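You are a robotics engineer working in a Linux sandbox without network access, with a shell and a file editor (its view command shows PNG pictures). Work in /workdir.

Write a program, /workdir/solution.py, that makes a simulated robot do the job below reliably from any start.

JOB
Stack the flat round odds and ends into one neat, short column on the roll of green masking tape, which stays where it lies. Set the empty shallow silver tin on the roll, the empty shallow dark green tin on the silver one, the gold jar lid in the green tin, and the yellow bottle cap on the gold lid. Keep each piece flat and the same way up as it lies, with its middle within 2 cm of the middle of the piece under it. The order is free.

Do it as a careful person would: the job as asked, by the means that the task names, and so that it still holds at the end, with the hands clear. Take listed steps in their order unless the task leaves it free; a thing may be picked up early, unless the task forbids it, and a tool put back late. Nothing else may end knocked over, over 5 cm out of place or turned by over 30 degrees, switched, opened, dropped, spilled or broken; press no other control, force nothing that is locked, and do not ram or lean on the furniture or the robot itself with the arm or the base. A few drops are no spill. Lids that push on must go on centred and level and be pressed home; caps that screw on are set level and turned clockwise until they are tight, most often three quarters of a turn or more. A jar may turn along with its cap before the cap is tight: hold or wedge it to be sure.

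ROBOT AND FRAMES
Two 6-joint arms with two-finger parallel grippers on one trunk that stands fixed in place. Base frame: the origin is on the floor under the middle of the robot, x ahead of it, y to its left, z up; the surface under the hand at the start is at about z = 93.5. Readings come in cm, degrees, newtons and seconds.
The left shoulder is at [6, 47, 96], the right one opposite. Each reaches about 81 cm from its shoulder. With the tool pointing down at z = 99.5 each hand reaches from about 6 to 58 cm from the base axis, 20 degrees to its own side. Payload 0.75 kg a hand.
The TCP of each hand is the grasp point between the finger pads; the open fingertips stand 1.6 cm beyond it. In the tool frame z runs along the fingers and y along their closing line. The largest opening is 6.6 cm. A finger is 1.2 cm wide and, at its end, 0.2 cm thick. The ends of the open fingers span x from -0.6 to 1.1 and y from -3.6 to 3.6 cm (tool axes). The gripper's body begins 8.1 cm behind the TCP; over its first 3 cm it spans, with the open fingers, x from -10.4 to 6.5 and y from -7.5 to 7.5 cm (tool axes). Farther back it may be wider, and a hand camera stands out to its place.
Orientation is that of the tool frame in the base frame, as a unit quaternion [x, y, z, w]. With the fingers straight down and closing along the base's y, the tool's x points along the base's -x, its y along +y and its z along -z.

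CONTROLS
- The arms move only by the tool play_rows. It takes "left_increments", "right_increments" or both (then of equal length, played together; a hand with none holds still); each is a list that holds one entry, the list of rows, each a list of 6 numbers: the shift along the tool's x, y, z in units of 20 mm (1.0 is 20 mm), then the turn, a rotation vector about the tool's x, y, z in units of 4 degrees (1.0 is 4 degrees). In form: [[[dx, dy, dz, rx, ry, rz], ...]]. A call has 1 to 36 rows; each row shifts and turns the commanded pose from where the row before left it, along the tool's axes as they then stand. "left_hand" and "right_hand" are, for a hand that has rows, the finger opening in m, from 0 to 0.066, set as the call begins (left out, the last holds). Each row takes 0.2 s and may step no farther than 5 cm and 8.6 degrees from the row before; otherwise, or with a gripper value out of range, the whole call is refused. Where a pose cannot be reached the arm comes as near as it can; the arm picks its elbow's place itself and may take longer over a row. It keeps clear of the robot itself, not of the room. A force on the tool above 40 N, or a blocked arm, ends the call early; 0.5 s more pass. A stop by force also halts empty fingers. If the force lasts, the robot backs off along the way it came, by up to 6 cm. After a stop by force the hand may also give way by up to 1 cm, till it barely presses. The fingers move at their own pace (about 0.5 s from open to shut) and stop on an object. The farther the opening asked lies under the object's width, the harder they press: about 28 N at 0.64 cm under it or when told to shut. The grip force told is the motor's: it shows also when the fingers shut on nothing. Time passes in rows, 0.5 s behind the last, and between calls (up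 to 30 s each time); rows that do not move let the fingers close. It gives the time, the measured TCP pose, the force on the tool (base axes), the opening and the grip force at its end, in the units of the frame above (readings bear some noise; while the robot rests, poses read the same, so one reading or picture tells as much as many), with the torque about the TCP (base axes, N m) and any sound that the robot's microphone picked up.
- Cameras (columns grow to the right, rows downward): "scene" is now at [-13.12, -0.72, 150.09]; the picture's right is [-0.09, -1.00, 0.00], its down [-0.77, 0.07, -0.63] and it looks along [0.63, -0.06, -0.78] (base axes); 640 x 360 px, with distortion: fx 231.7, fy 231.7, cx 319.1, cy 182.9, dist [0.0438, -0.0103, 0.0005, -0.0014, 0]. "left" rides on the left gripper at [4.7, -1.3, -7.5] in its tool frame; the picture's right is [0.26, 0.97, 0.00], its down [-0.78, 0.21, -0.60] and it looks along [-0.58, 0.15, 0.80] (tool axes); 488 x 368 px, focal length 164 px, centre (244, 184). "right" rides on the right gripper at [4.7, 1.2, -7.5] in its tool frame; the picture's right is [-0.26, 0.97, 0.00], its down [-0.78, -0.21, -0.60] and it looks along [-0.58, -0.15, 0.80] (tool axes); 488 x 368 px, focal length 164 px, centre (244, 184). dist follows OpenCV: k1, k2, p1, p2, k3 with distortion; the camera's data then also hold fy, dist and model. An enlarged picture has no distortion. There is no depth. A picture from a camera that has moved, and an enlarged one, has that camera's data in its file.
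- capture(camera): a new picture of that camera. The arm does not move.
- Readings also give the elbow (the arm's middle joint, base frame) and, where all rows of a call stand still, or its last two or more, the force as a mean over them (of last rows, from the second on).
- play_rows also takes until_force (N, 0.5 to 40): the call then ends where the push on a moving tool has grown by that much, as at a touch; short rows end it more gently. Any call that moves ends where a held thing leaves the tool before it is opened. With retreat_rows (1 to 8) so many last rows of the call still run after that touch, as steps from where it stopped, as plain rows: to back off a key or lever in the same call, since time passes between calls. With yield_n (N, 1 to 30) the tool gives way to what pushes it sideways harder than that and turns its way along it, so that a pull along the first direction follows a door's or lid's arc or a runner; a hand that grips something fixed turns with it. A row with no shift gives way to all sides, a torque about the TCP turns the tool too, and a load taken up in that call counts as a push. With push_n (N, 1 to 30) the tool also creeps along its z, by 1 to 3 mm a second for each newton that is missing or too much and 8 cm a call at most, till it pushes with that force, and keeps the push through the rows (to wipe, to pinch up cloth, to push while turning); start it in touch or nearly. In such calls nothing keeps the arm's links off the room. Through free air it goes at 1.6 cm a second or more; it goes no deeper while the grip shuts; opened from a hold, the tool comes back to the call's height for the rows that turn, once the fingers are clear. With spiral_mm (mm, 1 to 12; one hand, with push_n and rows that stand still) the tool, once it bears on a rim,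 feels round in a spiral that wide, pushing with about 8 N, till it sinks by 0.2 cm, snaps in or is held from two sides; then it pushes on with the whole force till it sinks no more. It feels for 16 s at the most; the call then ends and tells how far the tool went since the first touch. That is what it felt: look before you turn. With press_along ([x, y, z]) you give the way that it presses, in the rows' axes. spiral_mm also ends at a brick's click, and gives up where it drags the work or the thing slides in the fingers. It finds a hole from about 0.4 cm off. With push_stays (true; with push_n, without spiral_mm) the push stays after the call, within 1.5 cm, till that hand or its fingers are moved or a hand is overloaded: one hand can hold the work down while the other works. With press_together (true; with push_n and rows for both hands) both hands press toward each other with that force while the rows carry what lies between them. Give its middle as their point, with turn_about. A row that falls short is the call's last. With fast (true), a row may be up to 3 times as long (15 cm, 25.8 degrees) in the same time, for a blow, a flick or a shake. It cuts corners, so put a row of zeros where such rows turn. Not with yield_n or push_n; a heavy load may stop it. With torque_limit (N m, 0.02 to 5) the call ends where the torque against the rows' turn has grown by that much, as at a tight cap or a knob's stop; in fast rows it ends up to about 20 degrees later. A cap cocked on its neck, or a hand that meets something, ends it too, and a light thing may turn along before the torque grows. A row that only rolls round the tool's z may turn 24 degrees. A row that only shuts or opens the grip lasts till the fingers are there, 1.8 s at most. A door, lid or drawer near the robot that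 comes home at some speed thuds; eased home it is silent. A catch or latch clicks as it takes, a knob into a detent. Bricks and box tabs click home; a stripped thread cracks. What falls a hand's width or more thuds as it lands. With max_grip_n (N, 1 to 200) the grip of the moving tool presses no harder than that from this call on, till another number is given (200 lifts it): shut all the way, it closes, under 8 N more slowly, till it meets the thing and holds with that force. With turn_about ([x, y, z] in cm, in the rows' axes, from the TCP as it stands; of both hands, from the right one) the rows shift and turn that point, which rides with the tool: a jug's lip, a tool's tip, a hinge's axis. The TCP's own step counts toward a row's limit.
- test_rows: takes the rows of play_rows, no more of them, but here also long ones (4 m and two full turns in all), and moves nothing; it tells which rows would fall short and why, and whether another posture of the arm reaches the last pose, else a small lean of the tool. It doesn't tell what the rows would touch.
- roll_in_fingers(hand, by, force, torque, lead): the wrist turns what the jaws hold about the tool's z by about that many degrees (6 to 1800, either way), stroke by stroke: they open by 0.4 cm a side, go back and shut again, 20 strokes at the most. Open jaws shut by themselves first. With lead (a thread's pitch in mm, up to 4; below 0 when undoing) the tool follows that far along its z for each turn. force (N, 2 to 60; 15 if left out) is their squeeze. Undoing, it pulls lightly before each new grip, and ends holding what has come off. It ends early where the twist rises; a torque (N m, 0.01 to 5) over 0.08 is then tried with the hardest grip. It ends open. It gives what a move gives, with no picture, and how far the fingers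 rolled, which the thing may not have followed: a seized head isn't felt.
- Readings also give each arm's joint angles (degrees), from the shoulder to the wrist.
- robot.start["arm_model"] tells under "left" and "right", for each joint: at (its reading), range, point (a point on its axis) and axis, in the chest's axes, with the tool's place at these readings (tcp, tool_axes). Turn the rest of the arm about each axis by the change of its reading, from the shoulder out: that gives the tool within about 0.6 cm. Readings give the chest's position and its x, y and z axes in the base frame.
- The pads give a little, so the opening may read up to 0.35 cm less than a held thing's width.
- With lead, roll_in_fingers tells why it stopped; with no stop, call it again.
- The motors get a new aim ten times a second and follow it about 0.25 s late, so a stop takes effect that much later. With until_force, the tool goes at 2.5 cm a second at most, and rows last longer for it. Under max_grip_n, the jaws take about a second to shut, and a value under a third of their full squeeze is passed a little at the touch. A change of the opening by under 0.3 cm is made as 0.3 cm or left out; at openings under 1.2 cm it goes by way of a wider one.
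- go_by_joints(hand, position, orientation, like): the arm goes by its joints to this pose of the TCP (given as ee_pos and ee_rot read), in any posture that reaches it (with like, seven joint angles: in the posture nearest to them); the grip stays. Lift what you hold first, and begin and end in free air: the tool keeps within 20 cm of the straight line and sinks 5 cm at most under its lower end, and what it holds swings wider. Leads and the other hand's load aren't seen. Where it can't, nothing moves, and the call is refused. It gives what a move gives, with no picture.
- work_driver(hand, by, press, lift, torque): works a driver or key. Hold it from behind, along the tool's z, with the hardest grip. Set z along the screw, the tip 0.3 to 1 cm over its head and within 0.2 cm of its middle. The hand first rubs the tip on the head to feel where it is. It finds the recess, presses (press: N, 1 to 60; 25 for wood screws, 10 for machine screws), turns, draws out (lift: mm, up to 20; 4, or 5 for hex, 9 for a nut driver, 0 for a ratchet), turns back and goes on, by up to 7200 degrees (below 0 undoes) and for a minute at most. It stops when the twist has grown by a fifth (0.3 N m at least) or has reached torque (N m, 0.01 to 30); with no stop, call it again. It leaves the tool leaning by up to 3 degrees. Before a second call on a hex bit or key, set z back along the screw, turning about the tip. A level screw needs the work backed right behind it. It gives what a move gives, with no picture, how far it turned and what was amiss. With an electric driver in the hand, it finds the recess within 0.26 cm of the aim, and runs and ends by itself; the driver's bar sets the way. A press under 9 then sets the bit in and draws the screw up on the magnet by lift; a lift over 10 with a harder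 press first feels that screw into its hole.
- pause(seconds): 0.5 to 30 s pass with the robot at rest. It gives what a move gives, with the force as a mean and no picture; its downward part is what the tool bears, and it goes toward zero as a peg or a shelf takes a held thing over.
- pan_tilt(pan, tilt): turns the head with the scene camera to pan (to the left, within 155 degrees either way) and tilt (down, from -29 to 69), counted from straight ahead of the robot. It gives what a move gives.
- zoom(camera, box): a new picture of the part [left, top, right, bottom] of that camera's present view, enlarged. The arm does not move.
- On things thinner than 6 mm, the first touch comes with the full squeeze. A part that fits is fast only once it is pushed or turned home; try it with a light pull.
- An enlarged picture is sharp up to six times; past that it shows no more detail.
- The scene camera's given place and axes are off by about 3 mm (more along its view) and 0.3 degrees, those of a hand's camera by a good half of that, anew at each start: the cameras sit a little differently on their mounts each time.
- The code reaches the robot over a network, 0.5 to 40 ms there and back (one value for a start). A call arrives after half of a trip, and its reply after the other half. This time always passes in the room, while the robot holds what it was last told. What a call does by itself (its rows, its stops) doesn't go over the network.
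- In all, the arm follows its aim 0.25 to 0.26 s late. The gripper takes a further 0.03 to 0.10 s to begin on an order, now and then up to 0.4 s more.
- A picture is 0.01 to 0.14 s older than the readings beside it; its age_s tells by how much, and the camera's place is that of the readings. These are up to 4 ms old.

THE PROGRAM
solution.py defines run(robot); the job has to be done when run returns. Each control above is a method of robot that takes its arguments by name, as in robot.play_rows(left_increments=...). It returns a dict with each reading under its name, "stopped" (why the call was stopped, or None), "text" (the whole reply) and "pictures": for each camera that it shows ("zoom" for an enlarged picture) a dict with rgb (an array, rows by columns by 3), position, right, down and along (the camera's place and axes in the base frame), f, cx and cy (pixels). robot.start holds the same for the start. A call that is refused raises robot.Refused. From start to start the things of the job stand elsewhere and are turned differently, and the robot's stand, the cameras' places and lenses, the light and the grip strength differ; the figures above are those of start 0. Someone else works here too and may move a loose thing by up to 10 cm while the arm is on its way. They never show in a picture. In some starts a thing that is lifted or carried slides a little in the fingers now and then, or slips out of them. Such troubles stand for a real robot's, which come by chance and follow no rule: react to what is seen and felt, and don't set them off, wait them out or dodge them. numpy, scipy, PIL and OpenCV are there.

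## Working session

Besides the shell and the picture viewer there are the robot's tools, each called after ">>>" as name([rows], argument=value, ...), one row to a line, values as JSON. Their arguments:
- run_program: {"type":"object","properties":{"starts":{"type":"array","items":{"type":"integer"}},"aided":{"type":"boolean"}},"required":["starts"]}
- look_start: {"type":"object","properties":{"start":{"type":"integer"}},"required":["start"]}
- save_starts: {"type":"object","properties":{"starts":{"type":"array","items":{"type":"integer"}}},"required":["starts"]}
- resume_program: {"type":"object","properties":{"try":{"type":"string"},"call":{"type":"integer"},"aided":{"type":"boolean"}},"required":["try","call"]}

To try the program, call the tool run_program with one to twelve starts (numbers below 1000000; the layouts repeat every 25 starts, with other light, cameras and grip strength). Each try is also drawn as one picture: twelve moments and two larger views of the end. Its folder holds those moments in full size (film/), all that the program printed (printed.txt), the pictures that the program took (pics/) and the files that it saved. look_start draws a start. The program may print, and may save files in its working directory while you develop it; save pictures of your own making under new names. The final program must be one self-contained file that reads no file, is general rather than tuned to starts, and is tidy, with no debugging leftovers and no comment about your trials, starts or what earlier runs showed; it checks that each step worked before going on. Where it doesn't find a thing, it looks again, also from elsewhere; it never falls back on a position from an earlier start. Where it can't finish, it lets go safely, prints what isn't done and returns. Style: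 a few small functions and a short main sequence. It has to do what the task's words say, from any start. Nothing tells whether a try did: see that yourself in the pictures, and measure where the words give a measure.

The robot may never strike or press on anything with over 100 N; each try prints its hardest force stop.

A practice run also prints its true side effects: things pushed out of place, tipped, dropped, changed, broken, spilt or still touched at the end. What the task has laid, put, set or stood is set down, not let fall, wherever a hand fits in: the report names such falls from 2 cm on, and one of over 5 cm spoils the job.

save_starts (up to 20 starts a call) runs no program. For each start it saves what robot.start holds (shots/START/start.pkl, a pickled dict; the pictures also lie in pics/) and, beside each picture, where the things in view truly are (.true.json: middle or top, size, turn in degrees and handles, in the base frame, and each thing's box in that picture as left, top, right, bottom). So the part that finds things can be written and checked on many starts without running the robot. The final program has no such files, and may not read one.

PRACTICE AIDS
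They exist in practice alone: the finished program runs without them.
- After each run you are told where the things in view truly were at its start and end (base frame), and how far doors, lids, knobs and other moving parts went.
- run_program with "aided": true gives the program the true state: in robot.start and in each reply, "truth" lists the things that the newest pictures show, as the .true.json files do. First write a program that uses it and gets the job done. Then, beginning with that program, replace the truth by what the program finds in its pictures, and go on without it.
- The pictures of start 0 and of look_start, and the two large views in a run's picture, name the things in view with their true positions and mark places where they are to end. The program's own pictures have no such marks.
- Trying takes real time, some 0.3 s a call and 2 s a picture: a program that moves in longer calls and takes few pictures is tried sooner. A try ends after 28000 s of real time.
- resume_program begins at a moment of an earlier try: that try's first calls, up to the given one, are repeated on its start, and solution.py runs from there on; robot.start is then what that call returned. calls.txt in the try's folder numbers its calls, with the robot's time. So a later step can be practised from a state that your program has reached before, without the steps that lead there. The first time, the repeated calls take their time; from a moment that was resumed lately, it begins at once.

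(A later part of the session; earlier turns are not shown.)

>>> run_program(starts=[7312,7338,7364,7390,7416,7442,7468,7494,7520,7546,7572,7598])

```text
start 7312: the program ran to its end; ended at 200 s after 150 calls; force stops 0; side effects: none; picture: runs/021_start7312/film.png
truly, at the start (base frame, cm): tin of key leads middle [49.0, 30.1, 94.5], turned -83.0 degrees; masking tape middle [47.0, 15.0, 94.7], turned -90.0 degrees; green tin middle [37.6, -13.0, 94.5], turned 20.0 degrees; lid middle [38.0, 23.0, 94.2], turned -90.0 degrees; lid middle [38.0, 7.0, 94.1], turned -90.0 degrees; loose bare key middle [55.5, -2.3, 97.3], turned -90.0 degrees; loose bare key middle [58.8, -2.3, 97.3], turned -90.0 degrees; key cradle middle [58.8, -3.5, 95.1], turned -90.0 degrees; loose bare key middle [62.1, -2.3, 97.3], turned -90.0 degrees; mixing cup middle [62.0, 26.0, 97.8], turned -90.0 degrees; glue pot switch middle [66.4, 8.3, 98.2], turned to -14.0 degrees (shut -14.0, open 14.0)
truly, at the end (base frame, cm): tin of key leads middle [47.1, 15.1, 97.0], turned -96.0 degrees; masking tape middle [47.0, 15.0, 94.7], turned -90.0 degrees; green tin middle [47.1, 14.9, 99.0], turned 40.0 degrees; lid middle [47.2, 14.8, 99.1], turned -91.0 degrees; lid middle [47.3, 14.6, 100.5], turned -78.0 degrees; polishing rag middle [41.2, 69.5, 93.8], its own corners [[30.1, 78.2, 93.8], [32.8, 58.5, 94.1], [52.3, 61.1, 93.9], [50.0, 80.4, 93.8]], 100% lying open; white keytop middle [65.0, -45.5, 95.6], turned -90.0 degrees; white keytop middle [65.0, -49.0, 95.6], turned -90.0 degrees; white keytop middle [65.0, -42.0, 95.6], turned -90.0 degrees; white keytop middle [65.0, -52.5, 95.6], turned -90.0 degrees; white keytop middle [65.0, -38.5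, 95.6], turned -90.0 degrees; white keytop middle [65.0, -56.0, 95.6], turned -90.0 degrees; sanding block middle [60.0, 63.0, 95.0], turned -10.0 degrees; white keytop middle [65.0, -35.0, 95.6], turned -90.0 degrees; white keytop middle [65.0, -59.5, 95.6], turned -90.0 degrees; keytop rack middle [64.7, -49.0, 95.0], turned -90.0 degrees
truly, parts that move: glue pot switch turns from -14 (shut) to 14 (open) degrees: -14 at the start, -14 to -14 on the way, -14 at the end; kitchen scale tare button slides from 0 (shut) to 2 (open) mm: -0 at the start, -0 to -0 on the way, -0 at the end
The column is complete.

start 7338: the program ran to its end; ended at 509 s after 392 calls; force stops 0; side effects: pin tin was dropped, not set down; picture: runs/021_start7338/film.png
truly, at the start (base frame, cm): tin of key leads middle [38.9, 27.2, 94.5], turned 31.0 degrees; masking tape middle [42.0, 0.0, 94.7], turned -90.0 degrees; green tin middle [33.7, -21.6, 94.5], turned 69.0 degrees; lid middle [33.0, 8.0, 94.2], turned -90.0 degrees; lid middle [33.0, -8.0, 94.1], turned -90.0 degrees; loose bare key middle [50.5, -17.3, 97.3], turned -90.0 degrees; loose bare key middle [53.8, -17.3, 97.3], turned -90.0 degrees; key cradle middle [53.8, -18.5, 95.1], turned -90.0 degrees; loose bare key middle [57.1, -17.3, 97.3], turned -90.0 degrees; kitchen scale tare button middle [53.4, 22.5, 95.4], slid to -0.0 (shut 0.0, open 0.2); mixing cup middle [57.0, 11.0, 97.8], turned -90.0 degrees; glue pot switch middle [61.4, -6.7, 98.2], turned to -14.0 degrees (shut -14.0, open 14.0); kitchen scale middle [62.0, 28.0, 94.4], turned -90.0 degrees; electric glue pot middle [70.7, -5.0, 99.7], turned -90.0 degrees
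truly, at the end (base frame, cm): tin of key leads middle [42.0, 0.0, 97.0], turned 10.0 degrees; masking tape middle [42.0, 0.0, 94.7], turned -90.0 degrees; green tin middle [35.9, 13.8, 94.5], turned 93.0 degrees; lid middle [35.8, 13.8, 94.6], turned -85.0 degrees; lid middle [33.0, -8.0, 94.1], turned -90.0 degrees; polishing rag middle [36.2, 54.5, 93.8], its own corners [[25.1, 63.2, 93.8], [27.8, 43.5, 94.1], [47.3, 46.1, 93.9], [45.0, 65.4, 93.8]], 100% lying open; sanding block middle [55.0, 48.0, 95.0], turned -10.0 degrees; white keytop middle [60.0, -50.0, 95.6], turned -90.0 degrees; white keytop middle [60.0, -53.5, 95.6], turned -90.0 degrees; white keytop middle [60.0, -57.0, 95.6], turned -90.0 degrees; white keytop middle [60.0, -60.5, 95.6], turned -90.0 degrees; white keytop middle [60.0, -64.0, 95.6], turned -90.0 degrees; kitchen scale tare button middle [53.4, 22.5, 95.4], slid to -0.0 (shut 0.0, open 0.2); white keytop middle [60.0, -67.5, 95.6], turned -90.0 degrees; loose bare key middle [50.5, -17.3, 97.3], turned -90.0 degrees; keytop rack middle [59.7, -64.0, 95.0], turned -90.0 degrees
truly, parts that move: kitchen scale tare button slides from 0 (shut) to 2 (open) mm: -0 at the start, -0 to -0 on the way, -0 at the end; glue pot switch turns from -14 (shut) to 14 (open) degrees: -14 at the start, -14 to -14 on the way, -14 at the end
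Looking again: the green tin is not to be seen
Looking again: the green tin is not to be seen
Looking again: the green tin is not to be seen
Looking again: something is in the way of the left hand
Looking again: something is in the way of the left hand
Looking again: something is in the way of the left hand
Looking again: something is in the way of the left hand
Looking again: something is in the way of the left hand
Looking again: something is in the way of the left hand
Looking again: something is in the way of the left hand
Looking again: something is in the way of the left hand
Not done: the column is not right from the green tin up.

start 7364: the program ran to its end; ended at 212 s after 154 calls; force stops 0; side effects: none; picture: runs/021_start7364/film.png
truly, at the start (base frame, cm): tin of key leads middle [45.1, 35.4, 94.5], turned -96.0 degrees; masking tape middle [47.0, 15.0, 94.7], turned -90.0 degrees; green tin middle [37.8, -12.4, 94.5], turned 29.0 degrees; lid middle [38.0, 23.0, 94.2], turned -90.0 degrees; lid middle [38.0, 7.0, 94.1], turned -90.0 degrees; kitchen scale tare button middle [58.4, 37.5, 95.4], slid to -0.0 (shut 0.0, open 0.2); mixing cup middle [62.0, 26.0, 97.8], turned -90.0 degrees; white keytop middle [65.0, -49.0, 95.6], turned -90.0 degrees; white keytop middle [65.0, -45.5, 95.6], turned -90.0 degrees; white keytop middle [65.0, -52.5, 95.6], turned -90.0 degrees; white keytop middle [65.0, -42.0, 95.6], turned -90.0 degrees; white keytop middle [65.0, -38.5, 95.6], turned -90.0 degrees; white keytop middle [65.0, -56.0, 95.6], turned -90.0 degrees; white keytop middle [65.0, -59.5, 95.6], turned -90.0 degrees; white keytop middle [65.0, -35.0, 95.6], turned -90.0 degrees; keytop rack middle [64.7, -49.0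, 95.0], turned -90.0 degrees
truly, at the end (base frame, cm): tin of key leads middle [47.3, 15.2, 97.0], turned -115.0 degrees; masking tape middle [47.0, 15.0, 94.7], turned -90.0 degrees; green tin middle [47.3, 14.9, 99.0], turned 39.0 degrees; lid middle [47.5, 14.8, 99.1], turned -90.0 degrees; lid middle [47.4, 14.7, 100.5], turned -79.0 degrees; polishing rag middle [41.2, 69.5, 93.8], its own corners [[30.1, 78.2, 93.8], [32.8, 58.5, 94.1], [52.3, 61.1, 93.9], [49.9, 80.5, 93.8]], 100% lying open; white keytop middle [65.0, -49.0, 95.6], turned -90.0 degrees; white keytop middle [65.0, -45.5, 95.6], turned -90.0 degrees; white keytop middle [65.0, -52.5, 95.6], turned -90.0 degrees; white keytop middle [65.0, -42.0, 95.6], turned -90.0 degrees; white keytop middle [65.0, -38.5, 95.6], turned -90.0 degrees; white keytop middle [65.0, -56.0, 95.6], turned -90.0 degrees; sanding block middle [60.0, 63.0, 95.0], turned -10.0 degrees; white keytop middle [65.0, -59.5, 95.6], turned -90.0 degrees; white keytop middle [65.0, -35.0, 95.6], turned -90.0 degrees; keytop rack middle [64.7, -49.0, 95.0], turned -90.0 degrees
truly, parts that move: kitchen scale tare button slides from 0 (shut) to 2 (open) mm: -0 at the start, -0 to -0 on the way, -0 at the end; glue pot switch turns from -14 (shut) to 14 (open) degrees: -14 at the start, -14 to -14 on the way, -14 at the end
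The column is complete.

start 7390: the program ran to its end; ended at 218 s after 158 calls; force stops 0; side effects: none; picture: runs/021_start7390/film.png
truly, at the start (base frame, cm): tin of key leads middle [44.2, 24.4, 94.5], turned -2.0 degrees; masking tape middle [52.0, 0.0, 94.7], turned -90.0 degrees; green tin middle [52.1, -20.2, 94.5], turned -88.0 degrees; lid middle [43.0, 8.0, 94.2], turned -90.0 degrees; lid middle [43.0, -8.0, 94.1], turned -90.0 degrees; polishing rag middle [46.2, 54.5, 93.8], its own corners [[35.1, 63.2, 93.8], [37.8, 43.5, 94.1], [57.3, 46.1, 93.9], [54.9, 65.5, 93.8]], 100% lying open; loose bare key middle [60.5, -17.3, 97.3], turned -90.0 degrees; loose bare key middle [63.8, -17.3, 97.3], turned -90.0 degrees; key cradle middle [63.8, -18.5, 95.1], turned -90.0 degrees; sanding block middle [65.0, 48.0, 95.0], turned -10.0 degrees; loose bare key middle [67.1, -17.3, 97.3], turned -90.0 degrees; safety goggles middle [75.6, 91.0, 99.7], turned -70.0 degrees
truly, at the end (base frame, cm): tin of key leads middle [52.0, 0.0, 97.0], turned -11.0 degrees; masking tape middle [52.0, 0.0, 94.7], turned -90.0 degrees; green tin middle [52.2, 0.3, 99.0], turned -80.0 degrees; lid middle [52.3, 0.1, 99.1], turned -71.0 degrees; lid middle [52.3, 0.2, 100.5], turned -99.0 degrees; polishing rag middle [46.2, 54.5, 93.8], its own corners [[35.1, 63.2, 93.8], [37.8, 43.5, 94.1], [57.3, 46.1, 93.9], [54.9, 65.5, 93.8]], 100% lying open; sanding block middle [65.0, 48.0, 95.0], turned -10.0 degrees; white keytop middle [70.0, -50.0, 95.6], turned -90.0 degrees; white keytop middle [70.0, -53.5, 95.6], turned -90.0 degrees; white keytop middle [70.0, -57.0, 95.6], turned -90.0 degrees
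truly, parts that move: glue pot switch turns from -14 (shut) to 14 (open) degrees: -14 at the start, -14 to -14 on the way, -14 at the end; kitchen scale tare button slides from 0 (shut) to 2 (open) mm: -0 at the start, -0 to -0 on the way, -0 at the end
Looking again: the green tin has been moved
The column is complete.

start 7416: the program ran to its end; ended at 200 s after 148 calls; force stops 0; side effects: none; picture: runs/021_start7416/film.png
truly, at the start (base frame, cm): tin of key leads middle [40.3, 32.2, 94.5], turned 61.0 degrees; masking tape middle [47.0, 5.0, 94.7], turned -90.0 degrees; green tin middle [34.5, -21.6, 94.5], turned 50.0 degrees; lid middle [38.0, 13.0, 94.2], turned -90.0 degrees; lid middle [38.0, -3.0, 94.1], turned -90.0 degrees; loose bare key middle [55.5, -12.3, 97.3], turned -90.0 degrees; kitchen scale tare button middle [58.4, 27.5, 95.4], slid to -0.0 (shut 0.0, open 0.2); mixing cup middle [62.0, 16.0, 97.8], turned -90.0 degrees; loose bare key middle [58.8, -12.3, 97.3], turned -90.0 degrees; key cradle middle [58.8, -13.5, 95.1], turned -90.0 degrees; loose bare key middle [62.1, -12.3, 97.3], turned -90.0 degrees; glue pot switch middle [66.4, -1.7, 98.2], turned to -14.0 degrees (shut -14.0, open 14.0); kitchen scale middle [67.0, 33.0, 94.4], turned -90.0 degrees
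truly, at the end (base frame, cm): tin of key leads middle [46.9, 5.0, 97.0], turned 34.0 degrees; masking tape middle [47.0, 5.0, 94.7], turned -90.0 degrees; green tin middle [47.1, 5.3, 99.0], turned 48.0 degrees; lid middle [47.0, 5.2, 99.1], turned -89.0 degrees; lid middle [47.0, 5.0, 100.5], turned -91.0 degrees; polishing rag middle [41.2, 59.5, 93.8], its own corners [[30.1, 68.2, 93.8], [32.8, 48.5, 94.1], [52.3, 51.1, 93.9], [49.9, 70.5, 93.8]], 100% lying open; sanding block middle [60.0, 53.0, 95.0], turned -10.0 degrees; white keytop middle [65.0, -48.5, 95.6], turned -90.0 degrees; white keytop middle [65.0, -45.0, 95.6], turned -90.0 degrees; white keytop middle [65.0, -52.0, 95.6], turned -90.0 degrees; white keytop middle [65.0, -55.5, 95.6], turned -90.0 degrees; white keytop middle [65.0, -59.0, 95.6], turned -90.0 degrees; white keytop middle [65.0, -62.5, 95.6], turned -90.0 degrees; keytop rack middle [64.7, -59.0, 95.0], turned -90.0 degrees; white keytop middle [65.0, -66.0, 95.6], turned -90.0 degrees
truly, parts that move: kitchen scale tare button slides from 0 (shut) to 2 (open) mm: -0 at the start, -0 to -0 on the way, -0 at the end; glue pot switch turns from -14 (shut) to 14 (open) degrees: -14 at the start, -14 to -14 on the way, -14 at the end
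The column is complete.

start 7442: the program ran to its end; ended at 194 s after 146 calls; force stops 0; side effects: none; picture: runs/021_start7442/film.png
truly, at the start (base frame, cm): tin of key leads middle [35.4, 43.6, 94.5], turned -136.0 degrees; masking tape middle [47.0, 20.0, 94.7], turned -90.0 degrees; green tin middle [32.9, 2.7, 94.5], turned -94.0 degrees; lid middle [38.0, 28.0, 94.2], turned -90.0 degrees; lid middle [38.0, 12.0, 94.1], turned -90.0 degrees; kitchen scale tare button middle [58.4, 42.5, 95.4], slid to -0.0 (shut 0.0, open 0.2); mixing cup middle [62.0, 31.0, 97.8], turned -90.0 degrees; white keytop middle [65.0, -47.5, 95.6], turned -90.0 degrees; white keytop middle [65.0, -44.0, 95.6], turned -90.0 degrees; white keytop middle [65.0, -51.0, 95.6], turned -90.0 degrees; white keytop middle [65.0, -40.5, 95.6], turned -90.0 degrees; kitchen scale middle [67.0, 48.0, 94.4], turned -90.0 degrees; white keytop middle [65.0, -54.5, 95.6], turned -90.0 degrees; white keytop middle [65.0, -37.0, 95.6], turned -90.0 degrees; white keytop middle [65.0, -58.0, 95.6], turned -90.0 degrees; white keytop middle [65.0, -33.5, 95.6], turned -90.0 degrees
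truly, at the end (base frame, cm): tin of key leads middle [47.2, 20.1, 97.0], turned -161.0 degrees; masking tape middle [47.0, 20.0, 94.7], turned -90.0 degrees; green tin middle [46.9, 20.1, 99.0], turned -68.0 degrees; lid middle [47.0, 20.1, 99.1], turned -94.0 degrees; lid middle [47.1, 19.9, 100.5], turned -77.0 degrees; polishing rag middle [41.2, 74.5, 93.8], its own corners [[30.1, 83.2, 93.8], [32.8, 63.5, 94.1], [52.3, 66.1, 93.9], [49.9, 85.5, 93.8]], 100% lying open; white keytop middle [65.0, -47.5, 95.6], turned -90.0 degrees; white keytop middle [65.0, -44.0, 95.6], turned -90.0 degrees; white keytop middle [65.0, -51.0, 95.6], turned -90.0 degrees; white keytop middle [65.0, -40.5, 95.6], turned -90.0 degrees; white keytop middle [65.0, -54.5, 95.6], turned -90.0 degrees; white keytop middle [65.0, -37.0, 95.6], turned -90.0 degrees; mixing cup middle [62.0, 31.0, 97.8], turned -90.0 degrees; white keytop middle [65.0, -58.0, 95.6], turned -90.0 degrees; white keytop middle [65.0, -33.5, 95.6], turned -90.0 degrees; keytop rack middle [64.7, -44.0, 95.0], turned -90.0 degrees
truly, parts that move: kitchen scale tare button slides from 0 (shut) to 2 (open) mm: -0 at the start, -0 to -0 on the way, -0 at the end; glue pot switch turns from -14 (shut) to 14 (open) degrees: -14 at the start, -14 to -14 on the way, -14 at the end
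The column is complete.

start 7468: the program ran to its end; ended at 200 s after 148 calls; force stops 0; side effects: none; picture: runs/021_start7468/film.png
truly, at the start (base frame, cm): tin of key leads middle [44.5, 45.6, 94.5], turned -28.0 degrees; masking tape middle [47.0, 15.0, 94.7], turned -90.0 degrees; green tin middle [42.8, -10.6, 94.5], turned 23.0 degrees; lid middle [38.0, 23.0, 94.2], turned -90.0 degrees; lid middle [38.0, 7.0, 94.1], turned -90.0 degrees; mixing cup middle [62.0, 26.0, 97.8], turned -90.0 degrees; white keytop middle [65.0, -45.5, 95.6], turned -90.0 degrees; white keytop middle [65.0, -49.0, 95.6], turned -90.0 degrees; white keytop middle [65.0, -42.0, 95.6], turned -90.0 degrees; white keytop middle [65.0, -52.5, 95.6], turned -90.0 degrees; white keytop middle [65.0, -38.5, 95.6], turned -90.0 degrees; white keytop middle [65.0, -56.0, 95.6], turned -90.0 degrees; white keytop middle [65.0, -59.5, 95.6], turned -90.0 degrees; white keytop middle [65.0, -35.0, 95.6], turned -90.0 degrees; keytop rack middle [64.7, -49.0, 95.0], turned -90.0 degrees; white keytop middle [65.0, -63.0, 95.6], turned -90.0 degrees
truly, at the end (base frame, cm): tin of key leads middle [47.1, 15.0, 97.0], turned -63.0 degrees; masking tape middle [47.0, 15.0, 94.7], turned -90.0 degrees; green tin middle [47.6, 15.3, 99.0], turned 57.0 degrees; lid middle [47.6, 15.4, 99.1], turned -91.0 degrees; lid middle [47.6, 15.1, 100.5], turned -78.0 degrees; polishing rag middle [41.2, 69.5, 93.8], its own corners [[30.1, 78.2, 93.8], [32.8, 58.5, 94.1], [52.3, 61.1, 93.9], [49.9, 80.5, 93.8]], 100% lying open; white keytop middle [65.0, -45.5, 95.6], turned -90.0 degrees; white keytop middle [65.0, -49.0, 95.6], turned -90.0 degrees; white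 keytop middle [65.0, -42.0, 95.6], turned -90.0 degrees; white keytop middle [65.0, -52.5, 95.6], turned -90.0 degrees; white keytop middle [65.0, -38.5, 95.6], turned -90.0 degrees; white keytop middle [65.0, -56.0, 95.6], turned -90.0 degrees; sanding block middle [60.0, 63.0, 95.0], turned -10.0 degrees; white keytop middle [65.0, -59.5, 95.6], turned -90.0 degrees; white keytop middle [65.0, -35.0, 95.6], turned -90.0 degrees; keytop rack middle [64.7, -49.0, 95.0], turned -90.0 degrees
truly, parts that move: kitchen scale tare button slides from 0 (shut) to 2 (open) mm: -0 at the start, -0 to -0 on the way, -0 at the end; glue pot switch turns from -14 (shut) to 14 (open) degrees: -14 at the start, -14 to -14 on the way, -14 at the end
The column is complete.

start 7494: the program ran to its end; ended at 193 s after 143 calls; force stops 0; side effects: none; picture: runs/021_start7494/film.png
truly, at the start (base frame, cm): tin of key leads middle [42.7, 31.4, 94.5], turned -55.0 degrees; masking tape middle [42.0, 0.0, 94.7], turned -90.0 degrees; green tin middle [35.1, -21.3, 94.5], turned -160.0 degrees; lid middle [33.0, 8.0, 94.2], turned -90.0 degrees; lid middle [33.0, -8.0, 94.1], turned -90.0 degrees; loose bare key middle [50.5, -17.3, 97.3], turned -90.0 degrees; kitchen scale tare button middle [53.4, 22.5, 95.4], slid to -0.0 (shut 0.0, open 0.2); mixing cup middle [57.0, 11.0, 97.8], turned -90.0 degrees; loose bare key middle [53.8, -17.3, 97.3], turned -90.0 degrees; key cradle middle [53.8, -18.5, 95.1], turned -90.0 degrees; loose bare key middle [57.1, -17.3, 97.3], turned -90.0 degrees; kitchen scale middle [62.0, 28.0, 94.4], turned -90.0 degrees; glue pot switch middle [61.4, -6.7, 98.2], turned to -14.0 degrees (shut -14.0, open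 14.0); jar of glue pearls middle [66.9, 9.7, 98.9], turned 92.0 degrees; polishing rag middle [36.2, 54.5, 93.8], its own corners [[25.1, 63.2, 93.8], [27.8, 43.5, 94.1], [47.3, 46.1, 93.9], [44.9, 65.5, 93.8]], 100% lying open; sanding block middle [55.0, 48.0, 95.0], turned -10.0 degrees
truly, at the end (base frame, cm): tin of key leads middle [42.1, -0.1, 97.0], turned -87.0 degrees; masking tape middle [42.0, 0.0, 94.7], turned -90.0 degrees; green tin middle [42.3, 0.0, 99.0], turned -150.0 degrees; lid middle [42.3, -0.1, 99.1], turned -86.0 degrees; lid middle [42.5, -0.1, 100.5], turned -91.0 degrees; polishing rag middle [36.2, 54.5, 93.8], its own corners [[25.1, 63.2, 93.8], [27.8, 43.5, 94.1], [47.3, 46.1, 93.9], [44.9, 65.5, 93.8]], 100% lying open; sanding block middle [55.0, 48.0, 95.0], turned -10.0 degrees; white keytop middle [60.0, -50.0, 95.6], turned -90.0 degrees; white keytop middle [60.0, -53.5, 95.6], turned -90.0 degrees; white keytop middle [60.0, -57.0, 95.6], turned -90.0 degrees; white keytop middle [60.0, -60.5, 95.6], turned -90.0 degrees; white keytop middle [60.0, -64.0, 95.6], turned -90.0 degrees; kitchen scale tare button middle [53.4, 22.5, 95.4], slid to -0.0 (shut 0.0, open 0.2); white keytop middle [60.0, -67.5, 95.6], turned -90.0 degrees; loose bare key middle [50.5, -17.3, 97.3], turned -90.0 degrees; keytop rack middle [59.7, -64.0, 95.0], turned -90.0 degrees
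truly, parts that move: kitchen scale tare button slides from 0 (shut) to 2 (open) mm: -0 at the start, -0 to -0 on the way, -0 at the end; glue pot switch turns from -14 (shut) to 14 (open) degrees: -14 at the start, -14 to -14 on the way, -14 at the end
The column is complete.

start 7520: the program ran to its end; ended at 210 s after 154 calls; force stops 0; side effects: none; picture: runs/021_start7520/film.png
truly, at the start (base frame, cm): tin of key leads middle [38.4, 28.8, 94.5], turned 44.0 degrees; masking tape middle [42.0, 0.0, 94.7], turned -90.0 degrees; green tin middle [37.4, -18.9, 94.5], turned -154.0 degrees; lid middle [33.0, 8.0, 94.2], turned -90.0 degrees; lid middle [33.0, -8.0, 94.1], turned -90.0 degrees; loose bare key middle [50.5, -17.3, 97.3], turned -90.0 degrees; loose bare key middle [53.8, -17.3, 97.3], turned -90.0 degrees; key cradle middle [53.8, -18.5, 95.1], turned -90.0 degrees; loose bare key middle [57.1, -17.3, 97.3], turned -90.0 degrees; kitchen scale tare button middle [53.4, 22.5, 95.4], slid to -0.0 (shut 0.0, open 0.2); glue pot switch middle [61.4, -6.7, 98.2], turned to -14.0 degrees (shut -14.0, open 14.0); mixing cup middle [57.0, 11.0, 97.8], turned -90.0 degrees; electric glue pot middle [70.7, -5.0, 99.7], turned -90.0 degrees; kitchen scale middle [62.0, 28.0, 94.4], turned -90.0 degrees
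truly, at the end (base frame, cm): tin of key leads middle [42.1, 0.0, 97.0], turned 30.0 degrees; masking tape middle [42.0, 0.0, 94.7], turned -90.0 degrees; green tin middle [42.0, 0.0, 99.0], turned -153.0 degrees; lid middle [42.0, -0.1, 99.1], turned -87.0 degrees; lid middle [42.1, -0.1, 100.5], turned -92.0 degrees; polishing rag middle [36.2, 54.5, 93.8], its own corners [[25.1, 63.2, 93.8], [27.8, 43.5, 94.1], [47.3, 46.1, 93.9], [44.9, 65.5, 93.8]], 100% lying open; sanding block middle [55.0, 48.0, 95.0], turned -10.0 degrees; white keytop middle [60.0, -50.0, 95.6], turned -90.0 degrees; white keytop middle [60.0, -53.5, 95.6], turned -90.0 degrees; white keytop middle [60.0, -57.0, 95.6], turned -90.0 degrees; white keytop middle [60.0, -60.5, 95.6], turned -90.0 degrees; white keytop middle [60.0, -64.0, 95.6], turned -90.0 degrees; kitchen scale tare button middle [53.4, 22.5, 95.4], slid to -0.0 (shut 0.0, open 0.2); white keytop middle [60.0, -67.5, 95.6], turned -90.0 degrees; loose bare key middle [50.5, -17.3, 97.3], turned -90.0 degrees; keytop rack middle [59.7, -64.0, 95.0], turned -90.0 degrees
truly, parts that move: kitchen scale tare button slides from 0 (shut) to 2 (open) mm: -0 at the start, -0 to -0 on the way, -0 at the end; glue pot switch turns from -14 (shut) to 14 (open) degrees: -14 at the start, -14 to -14 on the way, -14 at the end
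Looking again: the silver tin has been moved
The column is complete.

start 7546: the program ran to its end; ended at 119 s after 227 calls; force stops 0; side effects: none; picture: runs/021_start7546/film.png
truly, at the start (base frame, cm): tin of key leads middle [44.7, 28.7, 94.5], turned 127.0 degrees; masking tape middle [47.0, 5.0, 94.7], turned -90.0 degrees; green tin middle [44.3, -13.6, 94.5], turned 81.0 degrees; lid middle [38.0, 13.0, 94.2], turned -90.0 degrees; lid middle [38.0, -3.0, 94.1], turned -90.0 degrees; kitchen scale tare button middle [58.4, 27.5, 95.4], slid to -0.0 (shut 0.0, open 0.2); loose bare key middle [55.5, -12.3, 97.3], turned -90.0 degrees; mixing cup middle [62.0, 16.0, 97.8], turned -90.0 degrees; loose bare key middle [58.8, -12.3, 97.3], turned -90.0 degrees; key cradle middle [58.8, -13.5, 95.1], turned -90.0 degrees; kitchen scale middle [67.0, 33.0, 94.4], turned -90.0 degrees; loose bare key middle [62.1, -12.3, 97.3], turned -90.0 degrees; polishing rag middle [41.2, 59.5, 93.8], its own corners [[30.1, 68.2, 93.8], [32.8, 48.5, 94.1], [52.3, 51.1, 93.9], [49.9, 70.5, 93.8]], 100% lying open; jar of glue pearls middle [72.0, 17.8, 98.9], turned -103.0 degrees; sanding block middle [60.0, 53.0, 95.0], turned -10.0 degrees; glue pot switch middle [66.4, -1.7, 98.2], turned to -14.0 degrees (shut -14.0, open 14.0)
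truly, at the end (base frame, cm): tin of key leads middle [44.7, 28.7, 94.5], turned 127.0 degrees; masking tape middle [47.0, 5.0, 94.7], turned -90.0 degrees; green tin middle [44.3, -13.6, 94.5], turned 81.0 degrees; lid middle [38.0, 13.0, 94.2], turned -90.0 degrees; lid middle [38.0, -3.0, 94.1], turned -90.0 degrees; polishing rag middle [41.2, 59.5, 93.8], its own corners [[30.1, 68.2, 93.8], [32.8, 48.5, 94.1], [52.3, 51.1, 93.9], [49.9, 70.5, 93.8]], 100% lying open; sanding block middle [60.0, 53.0, 95.0], turned -10.0 degrees; white keytop middle [65.0, -48.5, 95.6], turned -90.0 degrees; white keytop middle [65.0, -45.0, 95.6], turned -90.0 degrees; white keytop middle [65.0, -52.0, 95.6], turned -90.0 degrees; white keytop middle [65.0, -55.5, 95.6], turned -90.0 degrees; kitchen scale tare button middle [58.4, 27.5, 95.4], slid to -0.0 (shut 0.0, open 0.2); white keytop middle [65.0, -59.0, 95.6], turned -90.0 degrees; white keytop middle [65.0, -62.5, 95.6], turned -90.0 degrees; keytop rack middle [64.7, -59.0, 95.0], turned -90.0 degrees; white keytop middle [65.0, -66.0, 95.6], turned -90.0 degrees
truly, parts that move: kitchen scale tare button slides from 0 (shut) to 2 (open) mm: -0 at the start, -0 to -0 on the way, -0 at the end; glue pot switch turns from -14 (shut) to 14 (open) degrees: -14 at the start, -14 to -14 on the way, -14 at the end
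Looking again: the tape is not to be seen
Looking again: the tape is not to be seen
Looking again: the tape is not to be seen
Looking again: the tape is not to be seen
Looking again: the tape is not to be seen
Looking again: the tape is not to be seen
Looking again: the tape is not to be seen
Looking again: the tape is not to be seen
Looking again: the tape is not to be seen
Looking again: the tape is not to be seen
Looking again: the tape is not to be seen
Looking again: the tape is not to be seen
Looking again: the tape is not to be seen
Looking again: the tape is not to be seen
Looking again: the tape is not to be seen
Not done: the column is not right from the tape up.

start 7572: the program ran to its end; ended at 217 s after 161 calls; force stops 0; side effects: none; picture: runs/021_start7572/film.png
truly, at the start (base frame, cm): tin of key leads middle [35.3, 23.7, 94.5], turned -143.0 degrees; masking tape middle [42.0, 0.0, 94.7], turned -90.0 degrees; green tin middle [28.1, -20.6, 94.5], turned -108.0 degrees; lid middle [33.0, 8.0, 94.2], turned -90.0 degrees; lid middle [33.0, -8.0, 94.1], turned -90.0 degrees; loose bare key middle [50.5, -17.3, 97.3], turned -90.0 degrees; loose bare key middle [53.8, -17.3, 97.3], turned -90.0 degrees; key cradle middle [53.8, -18.5, 95.1], turned -90.0 degrees; kitchen scale tare button middle [53.4, 22.5, 95.4], slid to -0.0 (shut 0.0, open 0.2); mixing cup middle [57.0, 11.0, 97.8], turned -90.0 degrees; loose bare key middle [57.1, -17.3, 97.3], turned -90.0 degrees; glue pot switch middle [61.4, -6.7, 98.2], turned to -14.0 degrees (shut -14.0, open 14.0); kitchen scale middle [62.0, 28.0, 94.4], turned -90.0 degrees; jar of glue pearls middle [67.3, 10.8, 98.9], turned 99.0 degrees
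truly, at the end (base frame, cm): tin of key leads middle [42.1, 0.0, 97.0], turned -144.0 degrees; masking tape middle [42.0, 0.0, 94.7], turned -90.0 degrees; green tin middle [42.0, -0.3, 99.0], turned -101.0 degrees; lid middle [42.0, -0.4, 99.1], turned -86.0 degrees; lid middle [42.2, -0.2, 100.5], turned -91.0 degrees; polishing rag middle [36.2, 54.5, 93.8], its own corners [[25.1, 63.2, 93.8], [27.8, 43.5, 94.1], [47.3, 46.1, 93.9], [44.9, 65.5, 93.8]], 100% lying open; sanding block middle [55.0, 48.0, 95.0], turned -10.0 degrees; white keytop middle [60.0, -50.0, 95.6], turned -90.0 degrees; white keytop middle [60.0, -53.5, 95.6], turned -90.0 degrees; white keytop middle [60.0, -57.0, 95.6], turned -90.0 degrees; white keytop middle [60.0, -60.5, 95.6], turned -90.0 degrees; white keytop middle [60.0, -64.0, 95.6], turned -90.0 degrees; white keytop middle [60.0, -67.5, 95.6], turned -90.0 degrees; loose bare key middle [50.5, -17.3, 97.3], turned -90.0 degrees; keytop rack middle [59.7, -64.0, 95.0], turned -90.0 degrees; white keytop middle [60.0, -71.0, 95.6], turned -90.0 degrees
truly, parts that move: kitchen scale tare button slides from 0 (shut) to 2 (open) mm: -0 at the start, -0 to -0 on the way, -0 at the end; glue pot switch turns from -14 (shut) to 14 (open) degrees: -14 at the start, -14 to -14 on the way, -14 at the end
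Looking again: the silver tin is not where it was
The column is complete.

start 7598: the program ran to its end; ended at 218 s after 161 calls; force stops 0; side effects: none; picture: runs/021_start7598/film.png
truly, at the start (base frame, cm): tin of key leads middle [33.7, 37.0, 94.5], turned -178.0 degrees; masking tape middle [47.0, 20.0, 94.7], turned -90.0 degrees; green tin middle [46.3, -5.9, 94.5], turned -104.0 degrees; lid middle [38.0, 28.0, 94.2], turned -90.0 degrees; lid middle [38.0, 12.0, 94.1], turned -90.0 degrees; white keytop middle [65.0, -47.5, 95.6], turned -90.0 degrees; white keytop middle [65.0, -44.0, 95.6], turned -90.0 degrees; white keytop middle [65.0, -51.0, 95.6], turned -90.0 degrees; white keytop middle [65.0, -40.5, 95.6], turned -90.0 degrees; white keytop middle [65.0, -54.5, 95.6], turned -90.0 degrees; mixing cup middle [62.0, 31.0, 97.8], turned -90.0 degrees; white keytop middle [65.0, -37.0, 95.6], turned -90.0 degrees; white keytop middle [65.0, -58.0, 95.6], turned -90.0 degrees; white keytop middle [65.0, -33.5, 95.6], turned -90.0 degrees; keytop rack middle [64.7, -44.0, 95.0], turned -90.0 degrees; white keytop middle [65.0, -30.0, 95.6], turned -90.0 degrees
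truly, at the end (base frame, cm): tin of key leads middle [47.3, 20.1, 97.0], turned 172.0 degrees; masking tape middle [47.0, 20.0, 94.7], turned -90.0 degrees; green tin middle [47.5, 20.0, 99.0], turned -80.0 degrees; lid middle [47.5, 20.0, 99.1], turned -92.0 degrees; lid middle [47.5, 20.0, 100.5], turned -77.0 degrees; kitchen scale tare button middle [58.4, 42.5, 95.4], slid to -0.0 (shut 0.0, open 0.2); polishing rag middle [41.2, 74.5, 93.8], its own corners [[30.1, 83.2, 93.8], [32.8, 63.5, 94.1], [52.3, 66.1, 93.9], [49.9, 85.5, 93.8]], 100% lying open; white keytop middle [65.0, -47.5, 95.6], turned -90.0 degrees; white keytop middle [65.0, -44.0, 95.6], turned -90.0 degrees; white keytop middle [65.0, -51.0, 95.6], turned -90.0 degrees; white keytop middle [65.0, -40.5, 95.6], turned -90.0 degrees; white keytop middle [65.0, -54.5, 95.6], turned -90.0 degrees; white keytop middle [65.0, -37.0, 95.6], turned -90.0 degrees; mixing cup middle [62.0, 31.0, 97.8], turned -90.0 degrees; white keytop middle [65.0, -58.0, 95.6], turned -90.0 degrees; white keytop middle [65.0, -33.5, 95.6], turned -90.0 degrees
truly, parts that move: kitchen scale tare button slides from 0 (shut) to 2 (open) mm: -0 at the start, -0 to -0 on the way, -0 at the end; glue pot switch turns from -14 (shut) to 14 (open) degrees: -14 at the start, -14 to -14 on the way, -14 at the end
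Looking again: the green tin is not where it was
The column is complete.
```

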